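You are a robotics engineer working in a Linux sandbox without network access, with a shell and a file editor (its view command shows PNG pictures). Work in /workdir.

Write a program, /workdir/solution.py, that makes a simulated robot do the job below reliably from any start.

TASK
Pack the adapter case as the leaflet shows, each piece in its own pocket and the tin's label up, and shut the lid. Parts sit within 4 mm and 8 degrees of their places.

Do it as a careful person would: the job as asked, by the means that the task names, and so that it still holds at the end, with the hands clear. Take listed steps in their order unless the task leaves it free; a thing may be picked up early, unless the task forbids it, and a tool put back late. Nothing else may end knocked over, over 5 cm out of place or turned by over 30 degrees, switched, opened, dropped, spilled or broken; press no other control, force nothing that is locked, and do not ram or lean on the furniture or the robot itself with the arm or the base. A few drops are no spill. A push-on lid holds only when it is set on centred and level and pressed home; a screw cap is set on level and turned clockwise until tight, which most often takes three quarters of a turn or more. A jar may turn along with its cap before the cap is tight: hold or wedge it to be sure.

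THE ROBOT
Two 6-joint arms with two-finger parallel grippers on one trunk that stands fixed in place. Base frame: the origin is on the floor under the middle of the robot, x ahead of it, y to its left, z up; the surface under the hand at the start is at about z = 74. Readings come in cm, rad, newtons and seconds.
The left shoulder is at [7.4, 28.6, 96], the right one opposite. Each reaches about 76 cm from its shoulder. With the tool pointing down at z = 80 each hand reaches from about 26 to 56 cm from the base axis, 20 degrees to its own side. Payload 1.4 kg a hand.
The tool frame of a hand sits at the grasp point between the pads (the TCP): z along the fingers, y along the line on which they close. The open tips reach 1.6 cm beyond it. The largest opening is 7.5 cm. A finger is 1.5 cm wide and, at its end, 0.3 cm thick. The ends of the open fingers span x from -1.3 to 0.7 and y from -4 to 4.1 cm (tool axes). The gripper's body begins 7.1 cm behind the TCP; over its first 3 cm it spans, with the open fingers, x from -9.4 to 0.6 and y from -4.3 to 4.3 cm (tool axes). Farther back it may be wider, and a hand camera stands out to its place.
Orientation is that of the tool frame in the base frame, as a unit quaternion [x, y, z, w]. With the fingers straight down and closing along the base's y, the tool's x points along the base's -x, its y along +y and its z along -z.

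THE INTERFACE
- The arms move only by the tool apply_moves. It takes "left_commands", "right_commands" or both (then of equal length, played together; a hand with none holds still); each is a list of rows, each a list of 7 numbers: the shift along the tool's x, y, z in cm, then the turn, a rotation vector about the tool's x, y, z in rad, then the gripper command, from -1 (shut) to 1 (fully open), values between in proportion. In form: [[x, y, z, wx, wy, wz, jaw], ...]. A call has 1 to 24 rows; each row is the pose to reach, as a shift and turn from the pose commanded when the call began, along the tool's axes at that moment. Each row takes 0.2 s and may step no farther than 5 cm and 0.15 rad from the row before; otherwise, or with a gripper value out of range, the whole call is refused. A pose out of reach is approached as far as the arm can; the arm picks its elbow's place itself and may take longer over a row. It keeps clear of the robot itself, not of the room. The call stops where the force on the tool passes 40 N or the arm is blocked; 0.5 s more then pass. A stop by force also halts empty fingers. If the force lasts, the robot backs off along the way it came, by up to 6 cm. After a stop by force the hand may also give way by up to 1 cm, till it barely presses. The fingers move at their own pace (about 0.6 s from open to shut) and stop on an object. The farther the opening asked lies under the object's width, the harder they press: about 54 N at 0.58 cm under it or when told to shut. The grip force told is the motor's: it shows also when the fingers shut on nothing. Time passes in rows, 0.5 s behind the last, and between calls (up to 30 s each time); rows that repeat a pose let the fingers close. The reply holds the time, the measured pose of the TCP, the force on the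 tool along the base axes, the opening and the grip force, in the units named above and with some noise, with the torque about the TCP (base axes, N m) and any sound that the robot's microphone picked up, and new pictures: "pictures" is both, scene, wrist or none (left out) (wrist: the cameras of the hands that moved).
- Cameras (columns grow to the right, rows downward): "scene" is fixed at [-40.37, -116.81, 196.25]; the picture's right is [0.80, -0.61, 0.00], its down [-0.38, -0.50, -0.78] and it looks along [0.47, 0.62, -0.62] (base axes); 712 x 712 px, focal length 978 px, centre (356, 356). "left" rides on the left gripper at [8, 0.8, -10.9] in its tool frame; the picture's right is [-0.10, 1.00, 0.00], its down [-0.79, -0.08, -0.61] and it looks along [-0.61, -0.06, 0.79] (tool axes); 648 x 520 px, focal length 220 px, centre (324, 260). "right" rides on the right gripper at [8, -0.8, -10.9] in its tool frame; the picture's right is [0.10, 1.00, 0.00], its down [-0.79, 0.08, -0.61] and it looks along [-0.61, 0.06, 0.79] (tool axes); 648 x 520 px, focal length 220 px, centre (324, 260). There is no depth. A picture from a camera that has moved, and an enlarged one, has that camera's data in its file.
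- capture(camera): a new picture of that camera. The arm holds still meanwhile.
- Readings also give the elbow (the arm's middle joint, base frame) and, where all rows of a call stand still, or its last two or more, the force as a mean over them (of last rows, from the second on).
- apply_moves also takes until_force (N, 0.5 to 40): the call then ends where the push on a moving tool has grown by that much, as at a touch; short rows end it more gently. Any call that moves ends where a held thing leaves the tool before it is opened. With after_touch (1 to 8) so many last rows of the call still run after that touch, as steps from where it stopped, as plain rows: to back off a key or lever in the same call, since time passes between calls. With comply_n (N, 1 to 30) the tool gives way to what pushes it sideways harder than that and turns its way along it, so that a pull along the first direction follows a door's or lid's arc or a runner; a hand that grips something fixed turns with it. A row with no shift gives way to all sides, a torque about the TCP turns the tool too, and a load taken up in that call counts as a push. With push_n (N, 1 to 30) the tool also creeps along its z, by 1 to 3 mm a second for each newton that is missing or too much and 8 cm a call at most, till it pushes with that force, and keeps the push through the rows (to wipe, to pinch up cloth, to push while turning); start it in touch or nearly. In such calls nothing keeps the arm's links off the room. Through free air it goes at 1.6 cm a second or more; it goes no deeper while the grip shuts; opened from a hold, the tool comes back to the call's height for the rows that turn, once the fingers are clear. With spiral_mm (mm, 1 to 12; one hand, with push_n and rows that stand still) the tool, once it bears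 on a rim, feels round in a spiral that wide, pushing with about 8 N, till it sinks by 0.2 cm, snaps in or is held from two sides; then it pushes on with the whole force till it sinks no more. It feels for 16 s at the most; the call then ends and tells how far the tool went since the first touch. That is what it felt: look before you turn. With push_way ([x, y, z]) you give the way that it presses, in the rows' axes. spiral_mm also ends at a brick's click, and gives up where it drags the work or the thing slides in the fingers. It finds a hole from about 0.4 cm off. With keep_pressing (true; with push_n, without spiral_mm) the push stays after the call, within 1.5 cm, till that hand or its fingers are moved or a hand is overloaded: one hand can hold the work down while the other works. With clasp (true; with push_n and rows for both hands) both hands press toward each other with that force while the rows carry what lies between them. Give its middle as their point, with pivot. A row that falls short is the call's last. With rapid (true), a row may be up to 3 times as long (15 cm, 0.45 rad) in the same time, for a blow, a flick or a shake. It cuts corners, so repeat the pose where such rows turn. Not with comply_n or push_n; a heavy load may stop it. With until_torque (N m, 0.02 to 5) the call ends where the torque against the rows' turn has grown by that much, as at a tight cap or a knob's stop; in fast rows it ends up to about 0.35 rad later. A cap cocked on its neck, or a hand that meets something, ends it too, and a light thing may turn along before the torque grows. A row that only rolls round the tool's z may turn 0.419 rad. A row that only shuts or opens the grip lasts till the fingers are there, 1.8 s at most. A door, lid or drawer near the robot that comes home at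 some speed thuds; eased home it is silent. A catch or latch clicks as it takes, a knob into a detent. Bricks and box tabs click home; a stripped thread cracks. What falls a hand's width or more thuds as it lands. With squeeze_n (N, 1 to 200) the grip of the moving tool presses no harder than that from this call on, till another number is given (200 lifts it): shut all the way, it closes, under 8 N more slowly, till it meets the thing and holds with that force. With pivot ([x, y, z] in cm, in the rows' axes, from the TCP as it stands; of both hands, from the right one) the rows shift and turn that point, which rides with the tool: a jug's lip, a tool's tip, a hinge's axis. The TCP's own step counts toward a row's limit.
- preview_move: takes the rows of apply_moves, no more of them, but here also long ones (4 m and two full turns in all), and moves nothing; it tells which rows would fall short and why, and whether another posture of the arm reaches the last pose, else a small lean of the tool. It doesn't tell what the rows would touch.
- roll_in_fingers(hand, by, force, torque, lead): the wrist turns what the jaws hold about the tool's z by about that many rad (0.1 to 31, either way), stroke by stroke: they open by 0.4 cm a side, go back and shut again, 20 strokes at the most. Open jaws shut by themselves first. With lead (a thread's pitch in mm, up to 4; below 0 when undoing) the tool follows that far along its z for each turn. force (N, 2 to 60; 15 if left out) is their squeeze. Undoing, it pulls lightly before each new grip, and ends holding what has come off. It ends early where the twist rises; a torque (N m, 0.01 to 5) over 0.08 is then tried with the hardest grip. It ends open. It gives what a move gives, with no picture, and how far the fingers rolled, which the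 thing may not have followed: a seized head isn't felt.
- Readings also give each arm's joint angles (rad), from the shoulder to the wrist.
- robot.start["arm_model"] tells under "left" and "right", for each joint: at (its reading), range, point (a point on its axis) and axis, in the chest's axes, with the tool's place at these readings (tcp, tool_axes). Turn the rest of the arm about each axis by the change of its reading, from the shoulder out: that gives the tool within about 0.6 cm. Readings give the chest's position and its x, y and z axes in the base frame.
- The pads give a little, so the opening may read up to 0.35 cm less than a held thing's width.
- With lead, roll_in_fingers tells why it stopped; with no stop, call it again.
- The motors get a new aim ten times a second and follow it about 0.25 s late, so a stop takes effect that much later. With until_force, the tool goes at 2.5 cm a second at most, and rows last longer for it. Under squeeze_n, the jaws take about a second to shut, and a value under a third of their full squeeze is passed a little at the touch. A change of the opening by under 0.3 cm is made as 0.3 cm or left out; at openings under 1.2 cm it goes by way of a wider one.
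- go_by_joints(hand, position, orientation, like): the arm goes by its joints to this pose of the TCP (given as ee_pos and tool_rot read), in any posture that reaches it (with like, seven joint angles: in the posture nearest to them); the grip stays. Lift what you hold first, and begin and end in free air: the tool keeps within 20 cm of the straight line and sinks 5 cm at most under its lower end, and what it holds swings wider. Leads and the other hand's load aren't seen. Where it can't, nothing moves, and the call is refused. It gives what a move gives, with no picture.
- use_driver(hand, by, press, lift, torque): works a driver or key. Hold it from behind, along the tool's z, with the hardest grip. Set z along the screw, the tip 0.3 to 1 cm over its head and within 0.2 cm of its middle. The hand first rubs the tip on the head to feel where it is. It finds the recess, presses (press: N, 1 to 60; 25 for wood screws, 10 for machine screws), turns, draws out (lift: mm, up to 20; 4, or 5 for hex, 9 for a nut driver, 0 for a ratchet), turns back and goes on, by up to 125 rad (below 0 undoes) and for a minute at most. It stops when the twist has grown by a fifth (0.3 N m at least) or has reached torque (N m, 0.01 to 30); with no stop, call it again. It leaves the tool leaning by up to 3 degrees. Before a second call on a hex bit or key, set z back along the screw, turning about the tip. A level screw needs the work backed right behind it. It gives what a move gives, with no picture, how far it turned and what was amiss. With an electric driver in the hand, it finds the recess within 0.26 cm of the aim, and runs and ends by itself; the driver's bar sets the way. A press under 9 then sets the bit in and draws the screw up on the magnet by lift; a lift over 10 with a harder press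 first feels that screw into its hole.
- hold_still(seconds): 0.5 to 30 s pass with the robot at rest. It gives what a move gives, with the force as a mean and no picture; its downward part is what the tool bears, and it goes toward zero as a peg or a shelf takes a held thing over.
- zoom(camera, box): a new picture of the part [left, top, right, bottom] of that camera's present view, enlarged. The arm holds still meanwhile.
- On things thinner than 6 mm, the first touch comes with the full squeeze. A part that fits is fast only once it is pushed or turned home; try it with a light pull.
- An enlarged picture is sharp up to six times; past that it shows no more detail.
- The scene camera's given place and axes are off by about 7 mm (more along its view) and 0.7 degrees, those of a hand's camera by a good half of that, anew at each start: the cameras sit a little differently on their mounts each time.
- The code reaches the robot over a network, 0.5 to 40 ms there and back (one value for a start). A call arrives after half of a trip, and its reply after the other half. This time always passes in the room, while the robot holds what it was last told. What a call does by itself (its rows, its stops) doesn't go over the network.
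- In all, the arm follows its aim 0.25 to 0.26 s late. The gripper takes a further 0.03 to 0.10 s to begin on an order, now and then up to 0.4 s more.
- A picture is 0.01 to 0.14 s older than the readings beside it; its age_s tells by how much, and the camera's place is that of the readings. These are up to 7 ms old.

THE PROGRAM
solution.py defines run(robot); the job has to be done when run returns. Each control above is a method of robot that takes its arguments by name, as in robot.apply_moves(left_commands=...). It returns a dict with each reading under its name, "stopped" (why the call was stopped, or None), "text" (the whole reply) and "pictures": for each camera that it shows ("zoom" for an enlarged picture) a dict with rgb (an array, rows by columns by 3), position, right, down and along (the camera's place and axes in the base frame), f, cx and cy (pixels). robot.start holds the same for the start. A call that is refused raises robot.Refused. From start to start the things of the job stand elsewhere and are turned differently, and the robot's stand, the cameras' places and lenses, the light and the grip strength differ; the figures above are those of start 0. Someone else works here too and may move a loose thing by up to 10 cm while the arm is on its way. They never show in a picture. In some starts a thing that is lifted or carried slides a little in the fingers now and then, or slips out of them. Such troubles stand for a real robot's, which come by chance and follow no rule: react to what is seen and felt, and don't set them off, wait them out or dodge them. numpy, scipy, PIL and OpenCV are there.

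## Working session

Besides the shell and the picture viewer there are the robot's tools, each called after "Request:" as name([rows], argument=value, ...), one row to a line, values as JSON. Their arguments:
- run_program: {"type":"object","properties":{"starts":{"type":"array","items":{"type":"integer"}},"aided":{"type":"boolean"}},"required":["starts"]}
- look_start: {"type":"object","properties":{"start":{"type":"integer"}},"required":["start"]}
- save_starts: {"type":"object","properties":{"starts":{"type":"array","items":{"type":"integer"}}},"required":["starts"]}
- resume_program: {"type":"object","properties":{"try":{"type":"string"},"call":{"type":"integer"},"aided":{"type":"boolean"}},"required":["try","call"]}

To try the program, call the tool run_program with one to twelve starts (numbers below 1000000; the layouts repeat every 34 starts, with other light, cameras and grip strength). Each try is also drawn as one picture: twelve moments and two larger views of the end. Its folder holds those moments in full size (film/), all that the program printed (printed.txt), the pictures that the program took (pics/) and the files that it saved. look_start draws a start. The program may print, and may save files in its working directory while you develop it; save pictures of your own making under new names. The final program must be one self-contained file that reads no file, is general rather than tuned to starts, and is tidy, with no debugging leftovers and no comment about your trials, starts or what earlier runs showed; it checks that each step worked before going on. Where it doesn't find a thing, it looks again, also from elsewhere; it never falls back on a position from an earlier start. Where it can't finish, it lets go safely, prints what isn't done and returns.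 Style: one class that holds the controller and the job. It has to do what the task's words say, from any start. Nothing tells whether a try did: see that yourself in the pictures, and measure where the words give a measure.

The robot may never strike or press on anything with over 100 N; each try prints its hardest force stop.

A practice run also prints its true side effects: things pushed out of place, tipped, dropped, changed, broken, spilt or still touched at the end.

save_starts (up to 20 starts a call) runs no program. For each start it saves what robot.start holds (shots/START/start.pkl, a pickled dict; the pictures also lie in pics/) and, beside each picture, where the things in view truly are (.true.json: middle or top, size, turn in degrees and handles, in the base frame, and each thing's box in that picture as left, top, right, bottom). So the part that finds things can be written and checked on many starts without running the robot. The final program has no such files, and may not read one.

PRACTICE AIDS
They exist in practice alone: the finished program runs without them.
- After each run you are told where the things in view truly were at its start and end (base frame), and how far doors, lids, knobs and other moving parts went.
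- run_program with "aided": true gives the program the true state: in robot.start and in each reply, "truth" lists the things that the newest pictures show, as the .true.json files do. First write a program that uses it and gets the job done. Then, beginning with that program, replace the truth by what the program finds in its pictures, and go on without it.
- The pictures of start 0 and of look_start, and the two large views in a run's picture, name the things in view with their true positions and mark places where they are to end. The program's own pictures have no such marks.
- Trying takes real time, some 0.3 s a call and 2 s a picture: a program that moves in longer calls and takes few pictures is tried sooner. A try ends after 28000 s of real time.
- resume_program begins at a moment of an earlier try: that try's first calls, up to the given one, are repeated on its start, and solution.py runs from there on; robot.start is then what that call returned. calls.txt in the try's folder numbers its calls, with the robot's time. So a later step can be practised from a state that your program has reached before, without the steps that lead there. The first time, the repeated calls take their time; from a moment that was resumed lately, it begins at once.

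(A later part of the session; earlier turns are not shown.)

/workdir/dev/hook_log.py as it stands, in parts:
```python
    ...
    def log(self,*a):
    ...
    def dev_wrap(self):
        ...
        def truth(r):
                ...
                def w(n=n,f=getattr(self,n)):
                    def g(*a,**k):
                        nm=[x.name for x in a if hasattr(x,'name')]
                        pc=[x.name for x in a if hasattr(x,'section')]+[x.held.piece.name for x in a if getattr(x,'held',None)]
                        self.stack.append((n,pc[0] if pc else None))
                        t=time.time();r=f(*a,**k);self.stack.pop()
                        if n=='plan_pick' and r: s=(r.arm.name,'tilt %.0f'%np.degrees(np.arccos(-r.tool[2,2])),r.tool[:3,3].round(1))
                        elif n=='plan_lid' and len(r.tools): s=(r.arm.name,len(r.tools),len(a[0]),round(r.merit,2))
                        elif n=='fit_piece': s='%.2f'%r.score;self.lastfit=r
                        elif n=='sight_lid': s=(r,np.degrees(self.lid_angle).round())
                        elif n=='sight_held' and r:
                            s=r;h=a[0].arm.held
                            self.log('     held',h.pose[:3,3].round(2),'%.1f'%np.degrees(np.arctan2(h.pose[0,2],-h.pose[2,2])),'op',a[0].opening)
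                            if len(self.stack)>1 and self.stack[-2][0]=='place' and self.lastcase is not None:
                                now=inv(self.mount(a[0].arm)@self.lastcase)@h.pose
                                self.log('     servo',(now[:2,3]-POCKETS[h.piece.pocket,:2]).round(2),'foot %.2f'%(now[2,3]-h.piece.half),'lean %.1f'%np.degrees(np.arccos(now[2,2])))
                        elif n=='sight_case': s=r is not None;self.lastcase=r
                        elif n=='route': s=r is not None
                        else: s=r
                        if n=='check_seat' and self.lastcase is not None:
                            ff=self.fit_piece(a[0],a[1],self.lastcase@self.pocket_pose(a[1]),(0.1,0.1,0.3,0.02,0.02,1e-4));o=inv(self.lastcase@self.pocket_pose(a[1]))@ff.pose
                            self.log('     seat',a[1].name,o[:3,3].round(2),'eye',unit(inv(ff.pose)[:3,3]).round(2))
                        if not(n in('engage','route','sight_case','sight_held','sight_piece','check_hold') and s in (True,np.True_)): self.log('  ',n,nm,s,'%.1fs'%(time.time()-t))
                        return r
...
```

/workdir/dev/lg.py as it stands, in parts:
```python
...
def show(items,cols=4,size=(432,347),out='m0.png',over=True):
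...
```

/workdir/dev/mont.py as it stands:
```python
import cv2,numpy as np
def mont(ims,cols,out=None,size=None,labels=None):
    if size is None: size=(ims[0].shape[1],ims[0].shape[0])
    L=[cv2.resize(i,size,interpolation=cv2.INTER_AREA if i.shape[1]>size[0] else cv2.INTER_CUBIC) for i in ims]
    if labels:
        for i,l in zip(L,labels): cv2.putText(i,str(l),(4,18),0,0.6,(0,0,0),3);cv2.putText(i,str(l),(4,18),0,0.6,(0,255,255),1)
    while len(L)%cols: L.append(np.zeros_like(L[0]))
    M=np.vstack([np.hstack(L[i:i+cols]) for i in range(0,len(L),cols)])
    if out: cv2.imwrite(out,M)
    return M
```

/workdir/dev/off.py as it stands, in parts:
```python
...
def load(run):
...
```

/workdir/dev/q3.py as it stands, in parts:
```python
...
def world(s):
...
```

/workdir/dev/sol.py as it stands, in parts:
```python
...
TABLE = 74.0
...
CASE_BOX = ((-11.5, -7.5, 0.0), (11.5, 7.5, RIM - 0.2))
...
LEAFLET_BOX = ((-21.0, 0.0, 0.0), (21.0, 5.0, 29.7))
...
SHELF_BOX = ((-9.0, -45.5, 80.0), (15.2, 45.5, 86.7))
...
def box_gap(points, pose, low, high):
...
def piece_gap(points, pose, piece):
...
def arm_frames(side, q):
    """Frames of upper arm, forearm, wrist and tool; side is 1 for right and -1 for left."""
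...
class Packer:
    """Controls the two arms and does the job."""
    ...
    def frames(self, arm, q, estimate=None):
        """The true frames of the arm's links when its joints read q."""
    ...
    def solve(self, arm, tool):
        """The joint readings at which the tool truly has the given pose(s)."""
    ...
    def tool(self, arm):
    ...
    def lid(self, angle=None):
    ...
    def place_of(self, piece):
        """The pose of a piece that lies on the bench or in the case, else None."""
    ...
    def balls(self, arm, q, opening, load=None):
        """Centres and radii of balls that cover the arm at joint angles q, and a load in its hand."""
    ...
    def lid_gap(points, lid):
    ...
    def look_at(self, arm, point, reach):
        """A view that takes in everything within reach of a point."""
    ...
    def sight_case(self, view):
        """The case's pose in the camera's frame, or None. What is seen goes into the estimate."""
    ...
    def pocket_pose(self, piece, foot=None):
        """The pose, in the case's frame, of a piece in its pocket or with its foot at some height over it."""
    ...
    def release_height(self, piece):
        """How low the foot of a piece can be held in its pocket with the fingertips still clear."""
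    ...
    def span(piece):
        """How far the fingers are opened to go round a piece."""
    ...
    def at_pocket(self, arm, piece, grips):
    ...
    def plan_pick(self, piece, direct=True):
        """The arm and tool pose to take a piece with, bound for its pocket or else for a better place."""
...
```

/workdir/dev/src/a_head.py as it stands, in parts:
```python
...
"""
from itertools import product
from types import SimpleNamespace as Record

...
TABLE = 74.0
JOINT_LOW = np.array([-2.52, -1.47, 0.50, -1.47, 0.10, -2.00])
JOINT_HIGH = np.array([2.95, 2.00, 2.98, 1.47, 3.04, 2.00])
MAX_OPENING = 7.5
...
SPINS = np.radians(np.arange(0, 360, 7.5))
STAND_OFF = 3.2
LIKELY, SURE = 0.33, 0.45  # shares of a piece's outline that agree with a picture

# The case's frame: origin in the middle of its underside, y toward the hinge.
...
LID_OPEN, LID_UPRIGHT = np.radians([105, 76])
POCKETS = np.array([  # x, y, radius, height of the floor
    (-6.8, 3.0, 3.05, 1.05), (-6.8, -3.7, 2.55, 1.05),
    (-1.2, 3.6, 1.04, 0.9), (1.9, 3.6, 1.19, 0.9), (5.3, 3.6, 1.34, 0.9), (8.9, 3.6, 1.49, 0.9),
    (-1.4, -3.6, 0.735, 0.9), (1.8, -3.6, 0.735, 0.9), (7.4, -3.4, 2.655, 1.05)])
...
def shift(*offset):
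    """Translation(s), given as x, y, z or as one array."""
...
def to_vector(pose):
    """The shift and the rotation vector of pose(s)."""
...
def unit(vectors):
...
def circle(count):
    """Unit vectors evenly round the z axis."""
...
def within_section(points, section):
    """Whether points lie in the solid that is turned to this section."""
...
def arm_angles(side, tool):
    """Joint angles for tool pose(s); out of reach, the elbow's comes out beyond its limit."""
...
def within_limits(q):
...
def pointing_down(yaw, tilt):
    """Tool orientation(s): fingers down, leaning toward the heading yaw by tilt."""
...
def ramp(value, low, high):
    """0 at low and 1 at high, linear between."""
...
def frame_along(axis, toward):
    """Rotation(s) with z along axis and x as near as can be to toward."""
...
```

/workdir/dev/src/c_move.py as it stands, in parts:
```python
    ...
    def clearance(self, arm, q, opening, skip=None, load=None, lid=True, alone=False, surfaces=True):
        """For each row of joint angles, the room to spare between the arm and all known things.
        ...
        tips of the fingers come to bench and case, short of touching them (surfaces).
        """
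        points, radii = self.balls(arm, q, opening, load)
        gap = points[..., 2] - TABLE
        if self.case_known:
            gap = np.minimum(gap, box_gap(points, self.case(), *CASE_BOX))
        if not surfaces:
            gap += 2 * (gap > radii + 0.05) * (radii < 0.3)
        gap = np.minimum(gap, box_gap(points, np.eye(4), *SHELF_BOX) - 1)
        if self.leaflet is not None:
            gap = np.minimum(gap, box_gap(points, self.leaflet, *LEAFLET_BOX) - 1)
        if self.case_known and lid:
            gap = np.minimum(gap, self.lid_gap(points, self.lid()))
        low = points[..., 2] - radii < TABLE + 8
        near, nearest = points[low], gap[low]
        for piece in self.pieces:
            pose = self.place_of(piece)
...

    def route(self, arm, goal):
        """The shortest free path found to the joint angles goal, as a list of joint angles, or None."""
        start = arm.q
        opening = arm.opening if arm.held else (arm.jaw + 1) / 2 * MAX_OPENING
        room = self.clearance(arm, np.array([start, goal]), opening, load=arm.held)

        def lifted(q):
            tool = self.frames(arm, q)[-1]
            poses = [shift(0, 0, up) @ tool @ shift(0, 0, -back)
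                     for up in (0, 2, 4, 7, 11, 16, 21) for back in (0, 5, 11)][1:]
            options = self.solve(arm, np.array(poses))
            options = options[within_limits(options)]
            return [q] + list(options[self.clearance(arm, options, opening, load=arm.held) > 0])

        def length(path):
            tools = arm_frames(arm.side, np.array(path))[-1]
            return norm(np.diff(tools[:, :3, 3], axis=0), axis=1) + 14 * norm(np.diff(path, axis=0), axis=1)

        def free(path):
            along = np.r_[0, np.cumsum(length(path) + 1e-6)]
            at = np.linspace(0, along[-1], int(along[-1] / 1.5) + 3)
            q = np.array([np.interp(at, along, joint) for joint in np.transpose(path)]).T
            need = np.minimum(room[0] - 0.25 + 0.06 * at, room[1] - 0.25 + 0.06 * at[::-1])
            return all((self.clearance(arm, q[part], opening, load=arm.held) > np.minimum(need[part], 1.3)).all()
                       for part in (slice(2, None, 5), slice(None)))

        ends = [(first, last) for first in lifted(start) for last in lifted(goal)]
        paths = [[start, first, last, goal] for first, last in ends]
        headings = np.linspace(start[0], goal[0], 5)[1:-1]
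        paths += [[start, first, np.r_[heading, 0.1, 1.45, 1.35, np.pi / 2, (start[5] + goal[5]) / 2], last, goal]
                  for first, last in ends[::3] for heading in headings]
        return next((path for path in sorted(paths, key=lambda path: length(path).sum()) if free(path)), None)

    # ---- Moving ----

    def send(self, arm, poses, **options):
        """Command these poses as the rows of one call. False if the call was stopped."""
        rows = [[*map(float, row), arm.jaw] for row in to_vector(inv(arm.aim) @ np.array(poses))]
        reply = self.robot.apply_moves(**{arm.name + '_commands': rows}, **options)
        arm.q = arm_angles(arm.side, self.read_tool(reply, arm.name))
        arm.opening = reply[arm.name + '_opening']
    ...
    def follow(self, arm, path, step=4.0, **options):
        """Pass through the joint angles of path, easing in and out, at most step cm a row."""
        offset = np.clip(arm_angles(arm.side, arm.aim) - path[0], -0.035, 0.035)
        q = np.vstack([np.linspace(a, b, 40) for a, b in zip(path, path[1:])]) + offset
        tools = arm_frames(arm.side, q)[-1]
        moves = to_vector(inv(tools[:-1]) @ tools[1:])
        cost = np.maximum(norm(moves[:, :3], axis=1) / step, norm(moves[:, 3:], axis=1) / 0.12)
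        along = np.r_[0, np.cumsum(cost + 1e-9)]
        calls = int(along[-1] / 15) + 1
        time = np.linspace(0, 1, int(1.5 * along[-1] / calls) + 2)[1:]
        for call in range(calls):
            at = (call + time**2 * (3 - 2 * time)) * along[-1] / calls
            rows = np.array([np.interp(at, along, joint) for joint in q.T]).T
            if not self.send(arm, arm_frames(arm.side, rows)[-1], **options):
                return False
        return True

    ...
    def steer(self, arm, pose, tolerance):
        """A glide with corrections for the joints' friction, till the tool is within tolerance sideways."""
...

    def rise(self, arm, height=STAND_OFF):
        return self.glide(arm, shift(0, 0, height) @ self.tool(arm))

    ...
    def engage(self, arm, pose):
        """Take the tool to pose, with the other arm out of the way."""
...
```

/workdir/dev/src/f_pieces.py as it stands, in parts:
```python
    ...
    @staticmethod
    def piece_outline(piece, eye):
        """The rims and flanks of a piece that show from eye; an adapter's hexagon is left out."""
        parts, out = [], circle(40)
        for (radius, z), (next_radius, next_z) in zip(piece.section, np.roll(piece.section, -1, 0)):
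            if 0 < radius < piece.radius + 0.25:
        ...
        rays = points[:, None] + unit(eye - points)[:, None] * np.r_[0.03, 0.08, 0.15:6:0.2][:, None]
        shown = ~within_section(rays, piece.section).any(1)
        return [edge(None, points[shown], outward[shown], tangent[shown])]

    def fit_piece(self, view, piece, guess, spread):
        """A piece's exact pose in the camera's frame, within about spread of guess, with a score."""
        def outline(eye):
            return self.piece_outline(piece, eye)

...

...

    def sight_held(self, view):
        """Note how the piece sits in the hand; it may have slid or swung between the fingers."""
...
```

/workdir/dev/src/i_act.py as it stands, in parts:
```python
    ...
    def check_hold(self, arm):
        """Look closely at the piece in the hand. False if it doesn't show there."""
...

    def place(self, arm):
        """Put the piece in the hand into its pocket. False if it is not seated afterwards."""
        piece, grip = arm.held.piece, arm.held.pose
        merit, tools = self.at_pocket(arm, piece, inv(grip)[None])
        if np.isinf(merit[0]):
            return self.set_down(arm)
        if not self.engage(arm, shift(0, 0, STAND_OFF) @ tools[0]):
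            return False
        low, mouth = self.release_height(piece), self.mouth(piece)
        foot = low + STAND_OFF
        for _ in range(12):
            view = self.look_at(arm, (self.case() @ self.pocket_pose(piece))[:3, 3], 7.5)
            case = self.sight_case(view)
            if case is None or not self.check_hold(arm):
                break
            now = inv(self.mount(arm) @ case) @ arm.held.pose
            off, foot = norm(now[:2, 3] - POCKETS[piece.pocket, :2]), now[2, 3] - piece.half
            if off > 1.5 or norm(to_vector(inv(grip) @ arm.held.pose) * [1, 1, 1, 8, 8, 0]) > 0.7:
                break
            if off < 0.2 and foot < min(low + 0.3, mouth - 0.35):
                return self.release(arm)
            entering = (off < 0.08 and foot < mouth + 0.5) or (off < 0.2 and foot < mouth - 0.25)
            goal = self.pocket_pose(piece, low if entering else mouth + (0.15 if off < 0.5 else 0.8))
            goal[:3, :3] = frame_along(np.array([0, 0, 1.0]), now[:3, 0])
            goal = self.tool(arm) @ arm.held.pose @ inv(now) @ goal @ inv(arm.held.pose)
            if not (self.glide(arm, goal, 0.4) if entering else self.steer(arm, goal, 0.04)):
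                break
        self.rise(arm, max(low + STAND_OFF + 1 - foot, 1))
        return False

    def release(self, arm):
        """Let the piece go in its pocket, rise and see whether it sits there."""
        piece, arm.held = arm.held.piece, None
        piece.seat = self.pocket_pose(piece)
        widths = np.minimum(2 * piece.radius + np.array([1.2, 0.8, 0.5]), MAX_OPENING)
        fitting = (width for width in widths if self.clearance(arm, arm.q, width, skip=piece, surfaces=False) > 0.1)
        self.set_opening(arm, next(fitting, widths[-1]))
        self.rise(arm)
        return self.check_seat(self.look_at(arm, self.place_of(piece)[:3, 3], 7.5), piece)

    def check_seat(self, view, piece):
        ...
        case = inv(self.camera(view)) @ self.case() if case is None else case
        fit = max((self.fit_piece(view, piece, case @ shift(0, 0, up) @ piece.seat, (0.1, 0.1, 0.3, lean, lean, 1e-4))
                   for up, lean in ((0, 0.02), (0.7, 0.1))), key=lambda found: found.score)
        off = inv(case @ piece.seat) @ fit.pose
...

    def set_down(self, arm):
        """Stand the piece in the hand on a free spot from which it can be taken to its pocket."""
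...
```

View /workdir/dev/m0.png

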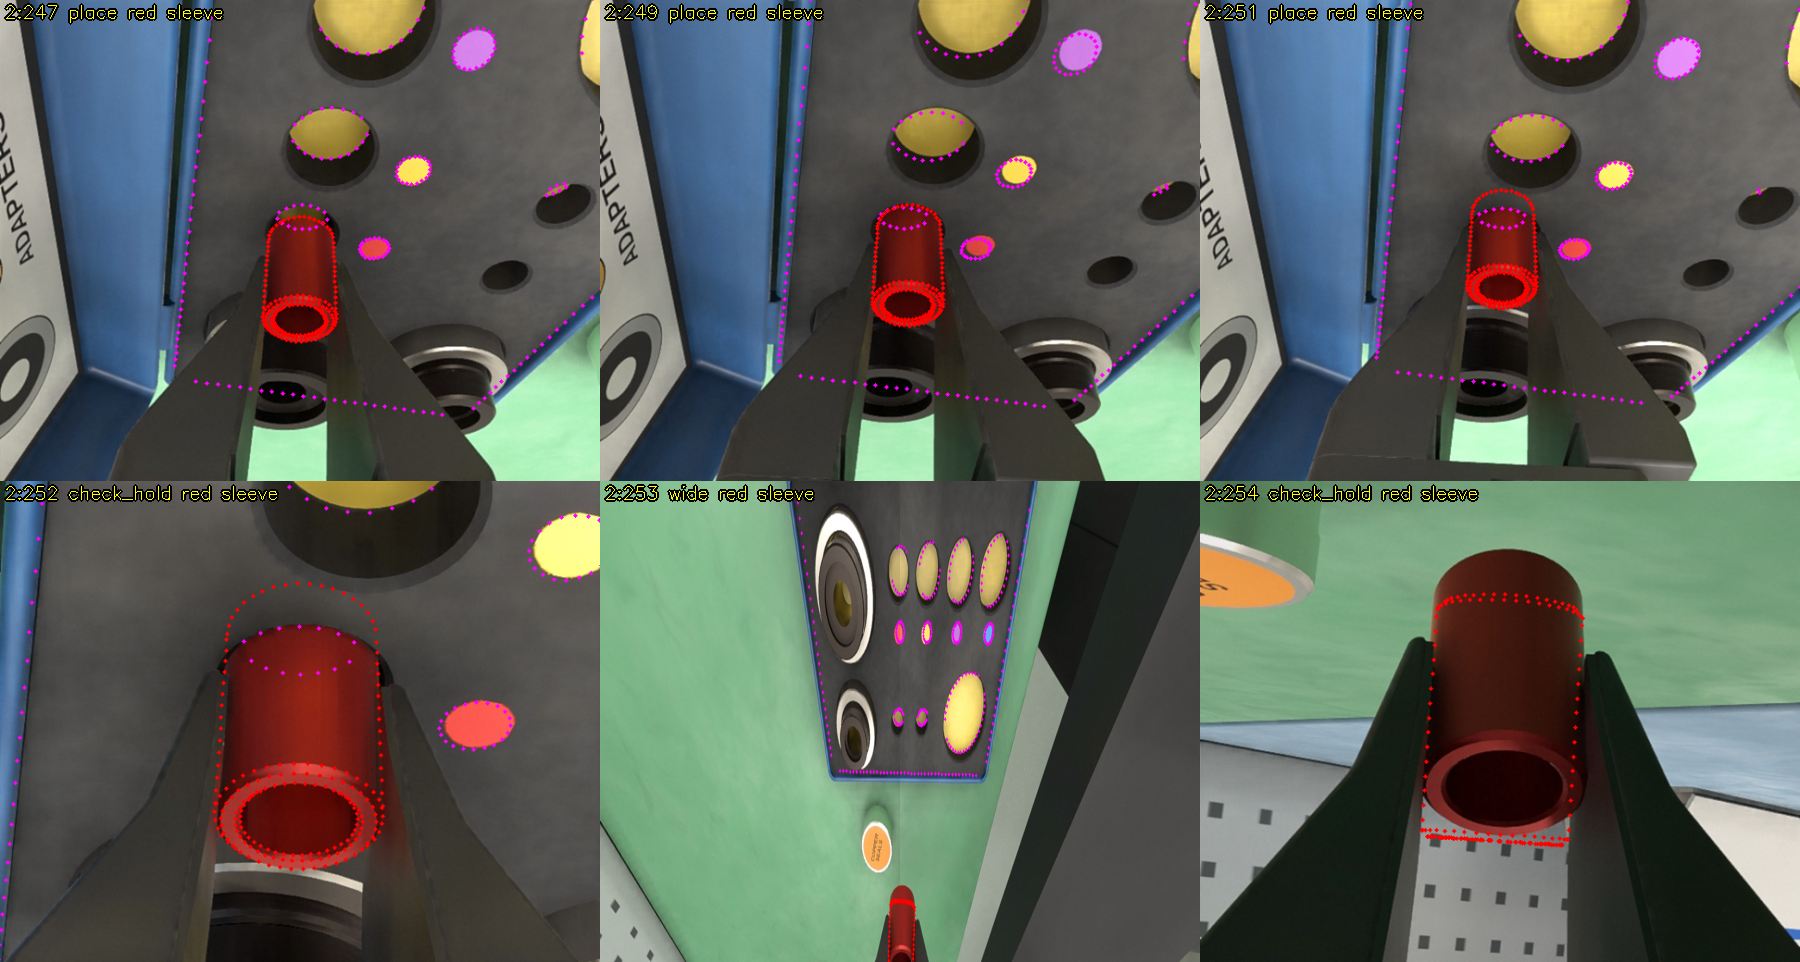

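```bash
cd /workdir/dev; cat > r3.py <<'E'
from off import *
import re,collections
D=pickle.load(open('../runs/017_start2/pv.pkl','rb'))
body=np.array(['body' in t for _,_,t in D]);Q=np.array([q for _,q,_ in D]);S=np.array([s for s,_,_ in D])
F=[np.array([arm_frames(s,q)[k][:3,3]*[1,s,1] for s,q,_ in D]) for k in range(4)]
o=np.argsort(F[1][:,0]-0.0*F[1][:,1]+100*(Q[:,0]<0.9))
for i in np.argsort(-Q[:,0])[:45]: print(int(body[i]),S[i],Q[i].round(2),F[1][i].round(1),F[2][i].round(0),re.findall(r'short by ([\d.]+) cm and ([\d.]+)',D[i][2]))
print('---')
for i in np.nonzero(body&(Q[:,0]<np.sort(Q[:,0])[-45]))[0]: print(S[i],Q[i].round(2),F[1][i].round(1),F[2][i].round(0),F[3][i].round(0),re.findall(r'short by ([\d.]+) cm and ([\d.]+)',D[i][2]))
E
python r3.py
```

```text
0 -1 [1.37 0.46 1.39 0.87 2.09 0.83] [  8.7 -16.5 119.6] [ 14.  11. 112.] []
0 1 [ 1.35  0.03  2.09  1.1   2.16 -1.42] [  6.6 -27.2 122.4] [ 12.  -4. 107.] []
0 -1 [1.28 0.57 1.59 0.63 2.02 0.87] [ 10.7 -14.4 118.2] [ 18.  11. 102.] []
0 1 [1.25 0.55 1.28 0.67 1.7  0.17] [ 11.1 -14.9 118.5] [ 21.  13. 112.] []
0 -1 [ 1.24  1.14  0.96  1.17  2.14 -1.34] [ 14.5  -5.4 107. ] [22. 17. 93.] []
1 1 [1.23 1.05 1.   0.57 1.96 0.58] [ 14.3  -6.6 109.2] [24. 20. 97.] [('2.8', '0.052')]
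0 -1 [ 1.22  0.58  1.77  0.57  2.08 -2.  ] [ 11.6 -14.5 118.1] [20.  7. 98.] [('12.8', '1.693')]
0 1 [ 1.21  0.32  1.72  0.28  1.34 -0.21] [  9.6 -20.3 121.1] [ 20.   8. 110.] []
0 1 [ 1.21  0.9   0.99  1.19  1.28 -1.35] [ 14.   -8.8 112.5] [ 23.  15. 103.] []
0 -1 [1.21 0.73 1.31 1.21 2.14 1.78] [ 13.  -11.6 115.6] [ 21.  11. 102.] []
0 -1 [1.21 0.72 1.31 0.96 1.63 0.4 ] [ 12.9 -11.9 115.9] [ 22.  12. 103.] []
1 -1 [ 1.2   0.75  1.46  0.69  1.45 -0.47] [ 13.2 -11.3 115.2] [22. 12. 98.] [('0.6', '0.035')]
0 -1 [1.2  0.71 1.43 0.41 1.87 0.41] [ 13.  -12.1 116. ] [ 23.  14. 102.] []
0 1 [ 1.19  1.01  1.43  0.54  2.15 -1.85] [ 15.   -7.3 109.9] [23. 13. 88.] []
0 1 [ 1.19  0.95  1.28  0.93  1.73 -1.42] [ 14.7  -8.2 111.4] [23. 13. 94.] []
0 -1 [1.19 0.96 1.42 1.1  2.53 1.98] [ 14.7  -8.1 111.2] [22.  9. 91.] []
0 -1 [ 1.19  0.52  1.24  1.38  1.48 -1.54] [ 11.6 -16.  119. ] [ 21.   7. 113.] []
0 -1 [1.18 0.2  1.75 0.95 2.29 1.21] [  8.8 -23.3 121.9] [ 19.   1. 111.] []
0 -1 [1.18 0.67 1.4  0.9  1.98 1.17] [ 13.  -13.  116.7] [ 23.  11. 103.] []
0 -1 [1.17 0.76 1.71 0.16 1.72 0.26] [ 13.9 -11.3 115.1] [23. 10. 93.] []
1 -1 [1.17 1.09 1.04 1.25 1.56 0.02] [ 16.   -6.6 108.2] [25. 14. 93.] [('1.3', '0.052')]
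1 1 [ 1.16  0.45  1.74  0.73  1.3  -0.89] [ 11.3 -17.6 119.8] [ 21.   5. 103.] [('0.5', '0.035')]
0 1 [ 1.16  0.51  1.27  1.4   1.63 -0.86] [ 12.  -16.3 119. ] [ 22.   6. 112.] []
0 1 [ 1.16  0.42  1.78  0.97  1.36 -1.7 ] [ 11.2 -18.3 120.1] [ 20.   3. 103.] []
0 1 [1.15 1.19 0.76 1.22 2.09 1.64] [ 16.8  -5.7 105.7] [27. 17. 95.] []
0 -1 [ 1.15  0.92  1.16  0.84  1.51 -0.26] [ 15.4  -9.1 112.1] [26. 15. 98.] []
0 1 [ 1.14  0.76  1.73  0.68  1.95 -1.5 ] [ 14.5 -11.6 115.1] [23.  6. 92.] []
0 1 [1.14 0.41 1.39 1.45 1.84 1.95] [ 11.2 -18.6 120.2] [ 21.   4. 113.] []
0 1 [1.14 1.15 0.88 0.78 2.04 0.91] [ 16.9  -6.3 106.8] [28. 18. 94.] []
1 1 [1.14 0.86 1.42 0.46 1.87 0.62] [ 15.3 -10.  113.1] [26. 13. 95.] [('1.3', '0.017')]
0 -1 [ 1.13  0.81  1.73 -0.21  1.82  0.23] [ 14.9 -10.9 114.3] [25. 11. 92.] []
0 1 [ 1.13  0.49  1.29  1.04  1.36 -0.56] [ 12.1 -16.9 119.3] [ 24.   8. 113.] []
0 1 [1.13 1.3  0.69 0.22 1.61 0.03] [ 17.6  -5.2 103.1] [31. 23. 94.] []
0 -1 [ 1.13 -0.27  2.25  0.8   2.36  1.08] [  3.8 -34.6 121.4] [ 16. -10. 110.] []
0 -1 [ 1.13  0.72  1.84  0.57  1.85 -1.61] [ 14.3 -12.4 115.8] [22.  4. 91.] []
0 1 [ 1.12  0.22  1.63  1.35  1.34 -1.83] [  9.4 -22.9 121.7] [ 20.  -1. 113.] []
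0 -1 [ 1.12  0.35  1.56  1.45  1.7  -0.5 ] [ 10.8 -20.  120.8] [ 21.   1. 111.] []
0 -1 [ 1.12  0.32  1.51  1.19  1.28 -1.17] [ 10.5 -20.7 121. ] [ 22.   3. 113.] []
0 1 [ 1.12  0.65  1.78  0.13  1.13 -0.56] [ 13.8 -13.9 117.1] [25.  8. 96.] []
0 -1 [ 1.12  0.82  1.47  0.64  1.5  -0.33] [ 15.3 -10.9 114.1] [26. 11. 95.] []
0 1 [ 1.11  0.91  1.17  0.88  1.34 -0.88] [ 16.1  -9.5 112.1] [27. 14. 98.] []
0 -1 [1.1  1.01 1.12 1.14 2.06 1.85] [ 17.   -8.2 110. ] [27. 12. 95.] []
0 -1 [ 1.1   0.57  2.1  -0.21  1.81  0.29] [ 13.3 -15.5 118.2] [23.  3. 93.] []
0 1 [1.1  0.86 1.56 0.   1.64 0.08] [ 15.9 -10.4 113.2] [28. 13. 93.] []
0 -1 [ 1.1   0.07  2.02  0.92  2.08 -1.85] [  7.7 -26.6 122.3] [ 19.  -4. 108.] []
---
-1 [0.45 0.15 2.68 0.45 2.01 1.88] [ 11.3 -27.4 122.1] [ 22. -22.  93.] [ 23. -25.  76.] [('0.7', '0.035')]
-1 [0.32 0.33 2.69 0.1  1.03 1.61] [ 16.1 -26.6 120.9] [ 25. -24.  90.] [ 21. -12.  78.] [('0.9', '0.052')]
-1 [ 1.03  0.53  2.08  0.71  1.68 -0.54] [ 14.  -16.8 118.7] [22. -3. 93.] [ 22. -11.  78.] [('0.6', '0.052')]
-1 [-0.17  0.16  2.74  0.44  0.76 -1.83] [ 12.  -31.  122.1] [ 22. -33.  93.] [ 22. -24.  78.] [('1.3', '0.105')]
-1 [ 0.23 -0.06  2.77  0.44  1.8   1.63] [  6.3 -29.9 122.3] [ 21. -26.  95.] [ 21. -26.  78.] [('2.5', '0.14')]
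-1 [ 0.96  0.41  2.21  0.56  1.58 -0.14] [ 13.2 -19.7 120.2] [23. -6. 94.] [ 21. -10.  78.] [('2.2', '0.105')]
1 [ 0.15 -0.13  2.69  0.58  1.57  1.02] [  4.7 -30.2 122.2] [ 23. -27.  98.] [ 20. -24.  81.] [('1.5', '0.07')]
1 [0.23 0.2  2.6  0.03 1.64 0.21] [ 13.1 -28.3 121.9] [ 29. -25.  94.] [ 30. -25.  76.] [('0.8', '0.0')]
1 [-0.46  0.03  2.69  0.42  1.38 -1.54] [  8.5 -31.2 122.4] [ 22. -38.  95.] [ 22. -39.  78.] [('1.9', '0.07')]
1 [ 0.63 -1.01  2.65  0.61  1.75  0.14] [-10.5 -42.  110. ] [ 14. -24. 110.] [ 24. -20.  96.] [('2.3', '0.14')]
1 [ 0.97 -1.02  2.58  0.87  2.07  0.51] [ -5.6 -46.8 109.9] [ 11. -23. 110.] [ 20. -20.  96.] [('3.5', '0.14')]
1 [0.75 0.37 2.37 0.23 2.05 1.2 ] [ 14.4 -22.1 120.6] [ 26. -11.  93.] [ 30. -13.  76.] [('0.8', '0.035')]
1 [-1.15  0.11  2.61  0.34  0.69 -1.46] [  8.  -34.5 122.2] [ 15. -49.  95.] [ 24. -46.  81.] [('9.2', '0.192')]
1 [ 0.46 -0.81  2.47  0.88  1.85  0.38] [ -9.3 -37.6 114.2] [ 17. -25. 112.] [ 23. -25.  96.] [('0.6', '0.017')]
```

```bash
cd /workdir/dev; cat > r3.py <<'E'
from off import *
import re,collections
D=pickle.load(open('../runs/017_start2/pv.pkl','rb'))
P=Packer(R(start=pickle.load(open('../shots/2/start.pkl','rb'))))
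rows=[]
for s,q,t in D:
    arm=P.arms[s>0];pts,r=P.balls(arm,q,7.5)
    g=box_gap(pts,np.eye(4),*SHELF_BOX)-r
    m=box_gap(pts,np.eye(4),(-10,-4,80),(6,4,200))-r
    rows.append(('body' in t,g.min(),g.argmin(),len(r)-g.argmin(),m.min(),q[0],q[1]))
A=np.array(rows,float)
print(A[A[:,0]>0].round(2))
for th in (2,2.5,3,3.5,4,5): print(th,(A[A[:,0]==0,1]<th).sum())
E
python r3.py
```

```text
[[ 1.    1.35 47.   52.   15.3   0.45  0.15]
 [ 1.    0.8  47.   52.   13.69  0.32  0.33]
 [ 1.    0.42 52.   47.    6.34  1.2   0.75]
 [ 1.    1.02 54.   45.   10.22  1.03  0.53]
 [ 1.    1.09 46.   53.    6.3   1.17  1.09]
 [ 1.    0.85 52.   47.   19.7  -0.17  0.16]
 [ 1.    0.02 47.   52.   15.66  0.23 -0.06]
 [ 1.    0.07 46.   53.    9.85  0.96  0.41]
 [ 1.    0.24 46.   53.   14.88  0.15 -0.13]
 [ 1.    1.75 86.   13.   21.29  0.23  0.2 ]
 [ 1.    0.94 47.   52.   23.13 -0.46  0.03]
 [ 1.    7.89 86.   13.   16.85  0.63 -1.01]
 [ 1.    8.86 86.   13.   13.49  0.97 -1.02]
 [ 1.    1.87 86.   13.   11.61  0.75  0.37]
 [ 1.    1.68 75.   24.   25.08 -1.15  0.11]
 [ 1.    1.6  86.   13.    4.69  1.23  1.05]
 [ 1.    0.71 27.   72.    7.06  1.16  0.45]
 [ 1.   11.24 86.   13.   19.53  0.46 -0.81]
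 [ 1.    1.83 86.   13.    7.06  1.14  0.86]]
2 22
2.5 40
3 60
3.5 72
4 97
5 125
```

```bash
cd /workdir/dev; cp -r src src_v2; python - <<'E'
import re
def sub(f,a,b,n=1):
    s=open('src/'+f).read();assert s.count(a)>=1,(f,a);open('src/'+f,'w').write(s.replace(a,b) if n==0 else s.replace(a,b,n))
def between(f,a,b,new):
    s=open('src/'+f).read();i=s.index(a);j=s.index(b,i) if b else len(s);open('src/'+f,'w').write(s[:i]+new+s[j:])
sub('a_head.py','from itertools import product\n','from heapq import heappop, heappush\nfrom itertools import product\n')
sub('a_head.py','[-2.52, -1.47,','[-2.52, -0.60,')
sub('c_move.py','*SHELF_BOX) - 1)','*SHELF_BOX) - 1.8)')
between('c_move.py','    def route(','    # ---- Moving','''    def route(self, arm, goal):
        """The shortest free path found to the joint angles goal, as a list of joint angles, or None."""
        ends = np.array([arm.q, goal])
        tools = self.frames(arm, ends)[-1]
        opening = arm.opening if arm.held else (arm.jaw + 1) / 2 * MAX_OPENING
        room = self.clearance(arm, ends, opening, load=arm.held)

        def spare(q, growth):
            """The room beyond what is wanted, which grows with the distance from the ends."""
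            wanted = (room - 0.25 + growth * self.stretch(arm, q[:, None], ends)).min(1).clip(max=1.5)
            return self.clearance(arm, q, opening, load=arm.held) - wanted

        aside = np.vstack([[0, 0, 0], 3 * circle(8), 8 * circle(8)])
        poses = [shift(aside + [0, 0, up]) @ tool for tool in tools for up in (0, 2, 4, 7, 11, 16, 21)]
        poses += [shift(0, 0, up) @ tools @ shift(0, 0, -back) for up in (0, 4, 11) for back in (5, 11)]
        high = [(heading, shoulder, 1.55 - shoulder, 1.35, np.pi / 2, ends[:, 5].mean())
                for heading in np.linspace(*ends[:, 0], 5) for shoulder in (0.1, 0.6)]
        between = np.vstack([self.solve(arm, np.vstack(poses)), high])
        between = between[within_limits(between)]
        for growth in (0.2, 0.04):
            nodes = np.vstack([ends, between[spare(between, growth) > 0]])
            lengths = self.stretch(arm, nodes[:, None], nodes)
            queue, waiting = [(0, 0, [0, 0])], set(range(len(nodes)))
            while queue:
                _, cost, path = heappop(queue)
                last, node = path[-2:]
                if node not in waiting:
                    continue
                leg = np.linspace(nodes[last], nodes[node], int(lengths[last, node] / 1.5) + 3)
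                if spare(leg[1::5], growth).min() < 0 or spare(leg, growth).min() < 0:
                    continue
                if node == 1:
                    return nodes[path[1:]]
                waiting.remove(node)
                for other in waiting:
                    total = cost + lengths[node, other] + 2
                    heappush(queue, (total + 1.5 * lengths[other, 1], total, path + [other]))
        return None

    @staticmethod
    def stretch(arm, q, other_q):
        """About how far (cm) parts of the hand move between two sets of joint angles."""
        apart = arm_frames(arm.side, q)[-1] - arm_frames(arm.side, other_q)[-1]
        return norm(apart[..., :3, 3], axis=-1) + 14 * norm(q - other_q, axis=-1)

''')
sub('c_move.py','''        offset = np.clip(arm_angles(arm.side, arm.aim) - path[0], -0.035, 0.035)
        q = np.vstack([np.linspace(a, b, 40) for a, b in zip(path, path[1:])]) + offset
''','''        aim = arm_angles(arm.side, arm.aim)
        path = np.vstack([aim, path[1:] + np.clip(aim - path[0], -0.035, 0.035)])
        q = np.vstack([np.linspace(a, b, 40) for a, b in zip(path, path[1:])])
''')
sub('c_move.py','''    def rise(self''','''    def wiggle(self, arm, move):
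        """Shift the hand while circling a little, so that friction lets go and a piece slides off a chamfer."""
        time = np.linspace(0, 1, 23)[1:, None]
        circling = np.resize(circle(7), (22, 3)) * WIGGLE * np.sqrt(abs(np.sin(np.pi * time)))
        return self.send(arm, shift(ramp(time, 0, 0.4) * move + circling) @ arm.aim)

    def rise(self''')
sub('a_head.py','STAND_OFF = 3.2\n','STAND_OFF = 3.2\nWIGGLE = 0.3\n')
# outline clipping
sub('f_pieces.py','def piece_outline(piece, eye):\n        """The rims and flanks of a piece that show from eye; an adapter\'s hexagon is left out."""','def piece_outline(piece, eye, sunk=0.0):\n        """The rims and flanks of a piece that show from eye, but for its sunk foot and an adapter\'s hexagon."""')
sub('f_pieces.py',"shown = ~within_section(rays, piece.section).any(1)","shown = ~within_section(rays, piece.section).any(1) & (points[:, 2] + piece.half > sunk - 0.2)")
sub('f_pieces.py','def fit_piece(self, view, piece, guess, spread):','def fit_piece(self, view, piece, guess, spread, sunk=0.0):')
sub('f_pieces.py','return self.piece_outline(piece, eye)','return self.piece_outline(piece, eye, sunk)')
between('f_pieces.py','    def sight_held(',None,'''    def sight_held(self, view, sunk=0.0):
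        """Note how the piece sits in the hand; it may have slid or swung between the fingers."""
        held, mount = view.arm.held, self.mount(view.arm)
        best = Record(score=LIKELY - 0.1, pose=None)
        for slid, swung in ((0.15, 0.02), (0.45, 0.12), (0.8, 0.4))[:2 if sunk > 0 else 3]:
            fit = self.fit_piece(view, held.piece, inv(mount) @ held.pose, (slid, 0.05, slid, 0.004, swung, 1e-4), sunk)
            if fit.score > best.score + 0.1:
                best = fit
            if best.score > SURE:
                break
        if best.pose is not None:
            held.pose = mount @ best.pose
        return best.pose is not None
''')
between('i_act.py','    def place(','    def release(','''    def place(self, arm):
        """Put the piece in the hand into its pocket. False if it is not seated afterwards."""
        piece, grip = arm.held.piece, arm.held.pose
        merit, tools = self.at_pocket(arm, piece, inv(grip)[None])
        if np.isinf(merit[0]):
            return self.set_down(arm)
        if not self.engage(arm, shift(0, 0, STAND_OFF) @ tools[0]):
            return False
        low, mouth = self.release_height(piece), self.mouth(piece)
        foot, presses = low + STAND_OFF, 0
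        while presses < 5 and (now := self.sight_over_pocket(arm)) is not None:
            off, foot = POCKETS[piece.pocket, :2] - now[:2, 3], now[2, 3] - piece.half
            if norm(off) > 1.5 or norm(to_vector(inv(grip) @ arm.held.pose) * [1, 1, 1, 8, 8, 0]) > 0.7:
                break
            if norm(off) < 0.35 and foot < min(low + 0.35, mouth - 0.35):
                return self.release(arm)
            to_base = self.tool(arm) @ arm.held.pose @ inv(now)
            if presses >= 1 and norm(off) < 0.45:
                moved = self.wiggle(arm, to_base[:3, :3] @ np.r_[1.3 * off * (foot > mouth - 0.35), -0.3])
            elif foot < mouth + 0.9 and norm(off) < 0.3:
                moved = self.wiggle(arm, to_base[:3, :3] @ np.r_[off, low - foot - 0.15])
            elif presses >= 1:
                break
            else:
                goal = self.pocket_pose(piece, mouth + 0.45)
                goal[:3, :3] = frame_along(np.array([0, 0, 1.0]), now[:3, 0])
                moved, presses = self.steer(arm, to_base @ goal @ inv(arm.held.pose), 0.1), presses - 0.75
            presses += 1
            if not moved:
                break
        self.rise(arm, max(low + STAND_OFF - foot, 1) + 0.3 * presses)
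        return False

    def sight_over_pocket(self, arm):
        """The pose of the piece in the hand in the case's frame, or None if one of them doesn't show."""
        if not arm.held:
            return None
        piece = arm.held.piece
        view = self.look_at(arm, (self.case() @ self.pocket_pose(piece))[:3, 3], 7.5)
        case = self.sight_case(view)
        if case is None:
            return None
        to_case = inv(self.mount(arm) @ case)
        sunk = self.mouth(piece) + piece.half - (to_case @ arm.held.pose)[2, 3]
        return to_case @ arm.held.pose if self.sight_held(view, sunk) or self.check_hold(arm) else None

''')
sub('i_act.py','''(0.1, 0.1, 0.3, lean, lean, 1e-4))
                   for up''','''(0.1, 0.1, 0.3, lean, lean, 1e-4), depth - up)
                   for up''')
sub('i_act.py','''        fit = max((self.fit_piece(view, piece, case''','''        depth = self.mouth(piece) - POCKETS[piece.pocket, 3]
        fit = max((self.fit_piece(view, piece, case''')
E
python - <<'E'
s=open('/workdir/dev/hook_log.py').read()
s=s.replace("self.stack[-2][0]=='place'","self.stack[-1][0]=='place'").replace("if len(self.stack)>1 and self.stack","if len(self.stack)>0 and self.stack")
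s=s.replace("'lean %.1f'%np.degrees(np.arccos(now[2,2])))","'lean %.1f'%np.degrees(np.arccos(now[2,2])),'sc %.2f'%self.lastfit.score)")
s=s.replace("(0.1,0.1,0.3,0.02,0.02,1e-4));o=","(0.1,0.1,0.3,0.02,0.02,1e-4),self.mouth(a[1])-POCKETS[a[1].pocket,3]);o=").replace("'eye',unit(inv(ff.pose)[:3,3]).round(2))","'eye',unit(inv(ff.pose)[:3,3]).round(2),'sc %.2f'%ff.score)")
s=s.replace("if not(n in('engage'","if n=='route' and time.time()-t>2: self.log('   slow route %.1f'%(time.time()-t))\n                        if not(n in('engage'")
open('/workdir/dev/hook_log.py','w').write(s)
E
./build.sh hook_log.py; sed -i '/^def why/,$d' r1.py; echo 'import time;t=time.time();r=P.route(arm,goal);print(time.time()-t,[P.frames(arm,q)[-1][:3,3].round(1) for q in r])' >> r1.py; python r1.py
cat > q4.py <<'E'
from q3 import *
# feasibility of all picks and routes with true places
for s in eval(sys.argv[1]):
    P=world(s);o=[];t=time.time();slow=0
    for a in P.arms: a.q=P.solve(a,shift(26,-44*a.side,100)@pointing_down(-0.6*a.side,0))
    def go(arm,pose,what):
        global slow
        ot=P.other(arm);pk=P.solve(ot,shift(26,-44*ot.side,100)@pointing_down(-0.6*ot.side,0))
        t=time.time()
        if norm(ot.q-pk)>0.01:
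            if P.route(ot,pk) is None: o.append('NOPARK')
            ot.q=pk
        g=P.solve(arm,pose);r=P.route(arm,g);arm.q=g;slow=max(slow,time.time()-t)
        if r is None: o.append('NOROUTE-'+what)
    for i,p in enumerate(P.pieces):
        if p.pose is None: o.append('?');p.seat=P.pocket_pose(p);continue
        pl=P.plan_pick(p);tag=''
        if pl is None:
            P.lid_angle=LID_UPRIGHT;pl=P.plan_pick(p,False);tag='L'
        if pl is None: o.append('FAIL%d'%i)
        else:
            arm=pl.arm;arm.jaw=2*P.span(p)/7.5-1;go(arm,shift(0,0,3.2)@pl.tool,'pick%d'%i)
            grip=inv(pl.tool)@pl.pose;arm.held=R(piece=p,pose=grip);arm.opening=2*p.radius;p.pose=None
            m,tl=P.at_pocket(arm,p,inv(grip)[None])
            if np.isinf(m[0]) or tag: tag+='R'
            else: go(arm,shift(0,0,3.2)@tl[0],'place%d'%i)
            arm.held=None;arm.jaw=2*min(2*p.radius+0.5,7.5)/7.5-1
            o.append('%s%d%s'%(arm.name[0],round(np.degrees(np.arccos(-pl.tool[2,2]))),tag))
            if tag: arm.q=P.solve(arm,shift(26,-44*arm.side,100)@pointing_down(-0.6*arm.side,0))
        P.lid_angle=LID_OPEN;p.pose=None;p.seat=P.pocket_pose(p)
    print(s,' '.join(o),'%.0fs slow %.1f'%(time.time()-t,slow),flush=True)
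E
(python q4.py "range(0,34,2)" > a.txt & python q4.py "range(1,34,2)" > b.txt; wait); sort -n a.txt b.txt
```

```text
1454 ../solution.py
[3.2]
[0.37 0.81 1.41 0.91 1.57 0.61] [0.7  1.11 0.75 1.25 1.57 0.65] [0.37 0.95] [0.37 0.95]
[[0.37 0.81 1.41 0.91 1.57 0.61]
 [0.3  0.71 1.41 1.   1.57 0.54]
 [0.43 0.65 1.03 1.44 1.57 0.67]
 [0.62 0.6  0.95 1.35 1.57 0.63]
 [0.74 0.94 0.91 1.25 1.57 0.69]
 [0.7  1.11 0.75 1.25 1.57 0.65]]
[ 26.  44. 100.] [42.56  6.32 74.01 -3.11]
1.7301890850067139 [array([ 43.2, -13. ,  80.1]), array([ 43.2, -16. ,  84.1]), array([ 41. , -10.9,  96.1]), array([40. , -2.9, 99.8]), array([38. ,  2.7, 85.9]), array([41. ,  2.7, 81.9])]
0 l29 l0 l15 l0 r0 r0 r0 r15 r0 r29 l0 25s slow 6.1
1 l48LR l0 l0 l0 r29 r22 r15 r15 r15 r0 l15 7s slow 2.3
2 l0 l22 l0 l0 r8 r22 r0 r8 r8 r0 l0 46s slow 6.5
3 l8 l15 l0 l0 l15 r15 r8 r8 r15 r15 l0 10s slow 2.3
4 l44 l15 l8 l0 l22 l15 r22 r22 r15 l0 l8 5s slow 0.6
5 l35 l15 r29 l0 r15 r8 r8 r0 r8 r15 l15 11s slow 2.1
6 l29 l15 l29 l0 l40 l40 r48 r48 r35 l22 l29 3s slow 0.2
7 r48 l44 l48 l44 r35 r15 r22 l15 r22 r29 l35 15s slow 7.0
8 l29 l0 l0 ? r44 l8 r35 l15 l0 l0 l0 4s slow 0.4
9 l8 l40LR l0 l0 r29 r29 l35 r40 r15 r22 r29 18s slow 4.3
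10 l0 l29 l8 l0 r0 r8 NOROUTE-place6 l15 l22 r15 r22 l15 11s slow 2.5
11 l0 l0 l0 l29 r15 r15 r15 r15 r0 r0 l8 41s slow 7.4
12 l15 l29 l15 l35 r15 r22 l0 l0LR r29 l8 l0 11s slow 2.6
13 l29 l0 l15 l15 l15 r8 r8 r0 r22 r22 l0 33s slow 5.5
14 l35R r35 r29 l8R r0 l22R r48R r22 r0 r8 r22 44s slow 6.8
15 l0 l22 l0 l0 r35 l0 l35 r0 r22 r15 l0 46s slow 8.9
16 l29 l15 l22 l0 l15 r44LR r15 r8 FAIL8 l0 l0 19s slow 5.0
17 l0 l0 l0 l0 l29 r0 r0 r22 r8 r0 l0 5s slow 0.4
18 l0 l22 l0 l0 r15 l8 r15 l15 l0 r22 l0 7s slow 2.0
19 l0 r8 l0 l0 r0 r0 r0 r0 r8 r29 l22 4s slow 0.2
20 l22 l8 l22 l22 l48 l8 l0 l35 l8 l15 l0 28s slow 6.4
21 l35 l15 l15 l15 l15 r44 l40 l35 l8 l29 l0 57s slow 7.9
22 l8 l15 l0 l0 r29 r22 r15 r8 r22 r15 l35 5s slow 1.2
23 l0 l22 l8LR l0 r0 r22 r29 r29 r8 r0 l29 52s slow 13.1
24 l44 l44 l40 l40 l29 r8R l15 l8 l29 l29 l15 56s slow 8.7
25 l29 l8 l8 l40 r35 r29 r29 r22 r22 r0 l22 6s slow 0.9
26 r29 l48 r0 l35 r8 r15 r22 r29 r0 r8 r22 33s slow 7.2
27 l29 l0 l35LR l8 r22 r22 r35 r8 r0 r0 r0 7s slow 2.4
28 l48 l48 l48 r40 r0 r0 r22 r48LR r22 r0LR l15 37s slow 6.9
29 l22 l35 l22 l35 r8 r15 r15 r29 r22 l0LR l8 6s slow 0.8
30 l0 NOROUTE-pick1 l35 l0 l0 l8 l22 l29 l15 l0 l0 l8 18s slow 4.9
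31 l0 l0 l0LR l0 r15 l8 r29 l15 r0 r0 l0 19s slow 5.5
32 l29 l15 l22 l0 l15 l22 r15LR r8 l15 l15 l0 28s slow 6.1
33 l29 l0 l22 l0 r15 r29LR r0 r0 r40 r29 l35 28s slow 9.8
```

```bash
cd /workdir/dev; python - <<'E'
s=open('q4.py').read()
s=s.replace("        if r is None: o.append('NOROUTE-'+what)","""        if r is None:
            o.append('NOROUTE-'+what)
            if len(sys.argv)>2:
                for q in (q0,g):
                    pts,rr=P.balls(arm,q,arm.opening if arm.held else (arm.jaw+1)*3.75,arm.held)
                    out={'table':pts[:,2]-TABLE,'case':box_gap(pts,P.case(),*CASE_BOX),'shelf':box_gap(pts,np.eye(4),*SHELF_BOX)-1.8,'leaf':box_gap(pts,P.leaflet,*LEAFLET_BOX)-1,'lid':P.lid_gap(pts,P.lid())}
                    for p in P.pieces:
                        if P.place_of(p) is not None: out[p.name]=piece_gap(pts,P.place_of(p),p)
                    res={k:(float((g_-rr).min().round(2)),int((g_-rr).argmin())) for k,g_ in out.items()}
                    print(q.round(2),P.frames(arm,q)[-1][:3,3].round(1),sorted(res.items(),key=lambda x:x[1][0])[:3],len(rr))""").replace("g=P.solve(arm,pose);r=","q0=arm.q;g=P.solve(arm,pose);r=")
open('q4.py','w').write(s)
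E
python q4.py "(10,30)" d
```

```text
Traceback (most recent call last):
ValueError: not enough values to unpack (expected 2, got 0)

During handling of the above exception, another exception occurred:

Traceback (most recent call last):
  File "/workdir/dev/q4.py", line 35, in <module>
    else: go(arm,shift(0,0,3.2)@tl[0],'place%d'%i)
          ~~^^^^^^^^^^^^^^^^^^^^^^^^^^^^^^^^^^^^^^
  File "/workdir/dev/q4.py", line 19, in go
    out={'table':pts[:,2]-TABLE,'case':box_gap(pts,P.case(),*CASE_BOX),'shelf':box_gap(pts,np.eye(4),*SHELF_BOX)-1.8,'leaf':box_gap(pts,P.leaflet,*LEAFLET_BOX)-1,'lid':P.lid_gap(pts,P.lid())}
                                                                                                                            ~~~~~~~^^^^^^^^^^^^^^^^^^^^^^^^^^^^
  File "/workdir/dev/sol.py", line 139, in box_gap
    local = apply(inv(pose), points)
                  ~~~^^^^^^
numpy.linalg.LinAlgError: 0-dimensional array given. Array must be at least two-dimensional
```

```bash
cd /workdir/dev; sed -i "s/'leaf':box_gap(pts,P.leaflet,\*LEAFLET_BOX)-1,/'leaf':99+rr if P.leaflet is None else box_gap(pts,P.leaflet,*LEAFLET_BOX)-1,/" q4.py; python q4.py "(10,30)" d; python -c "
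from q3 import *
print([s for s in range(34) if world(s).leaflet is not None]); print([t['name'] for t in truth(0)])"
```

```text
[ 1.16  1.23  0.68  1.36  1.8  -1.05] [ 31.7 -10.   80.2] [('lid', (1.06, 72)), ('table', (3.2, 87)), ('case', (3.83, 89))] 127
[0.32 0.42 2.09 0.62 1.31 1.63] [34.4 11.6 81.5] [('yellow sleeve', (1.06, 90)), ('case', (2.15, 87)), ('lid', (2.45, 86))] 127
10 l0 l29 l8 l0 r0 r8 NOROUTE-place6 l15 l22 r15 r22 l15 11s slow 2.1
[ 0.32  0.67  1.6   0.87  1.57 -1.44] [45.7 21.3 81.6] [('lid', (2.05, 1)), ('large ring', (2.77, 1)), ('case', (3.58, 0))] 99
[ 0.03  1.14  0.85  0.68  1.16 -0.66] [64.4 24.4 79.6] [('lid', (1.96, 46)), ('small ring', (2.02, 0)), ('table', (4.01, 0))] 99
30 l0 NOROUTE-pick1 l35 l0 l0 l8 l22 l29 l15 l0 l0 l8 16s slow 4.8
[3, 6, 11, 16, 17, 18, 21, 29, 31]
['adapter case', 'large pilot ring', 'large drive hub', 'small pilot ring', 'small drive hub', 'red injector sleeve', 'yellow injector sleeve', 'purple injector sleeve', 'blue injector sleeve', 'brass adapter', 'brass adapter', 'seal tin', 'adapter case lid', 'o-ring carton']
```

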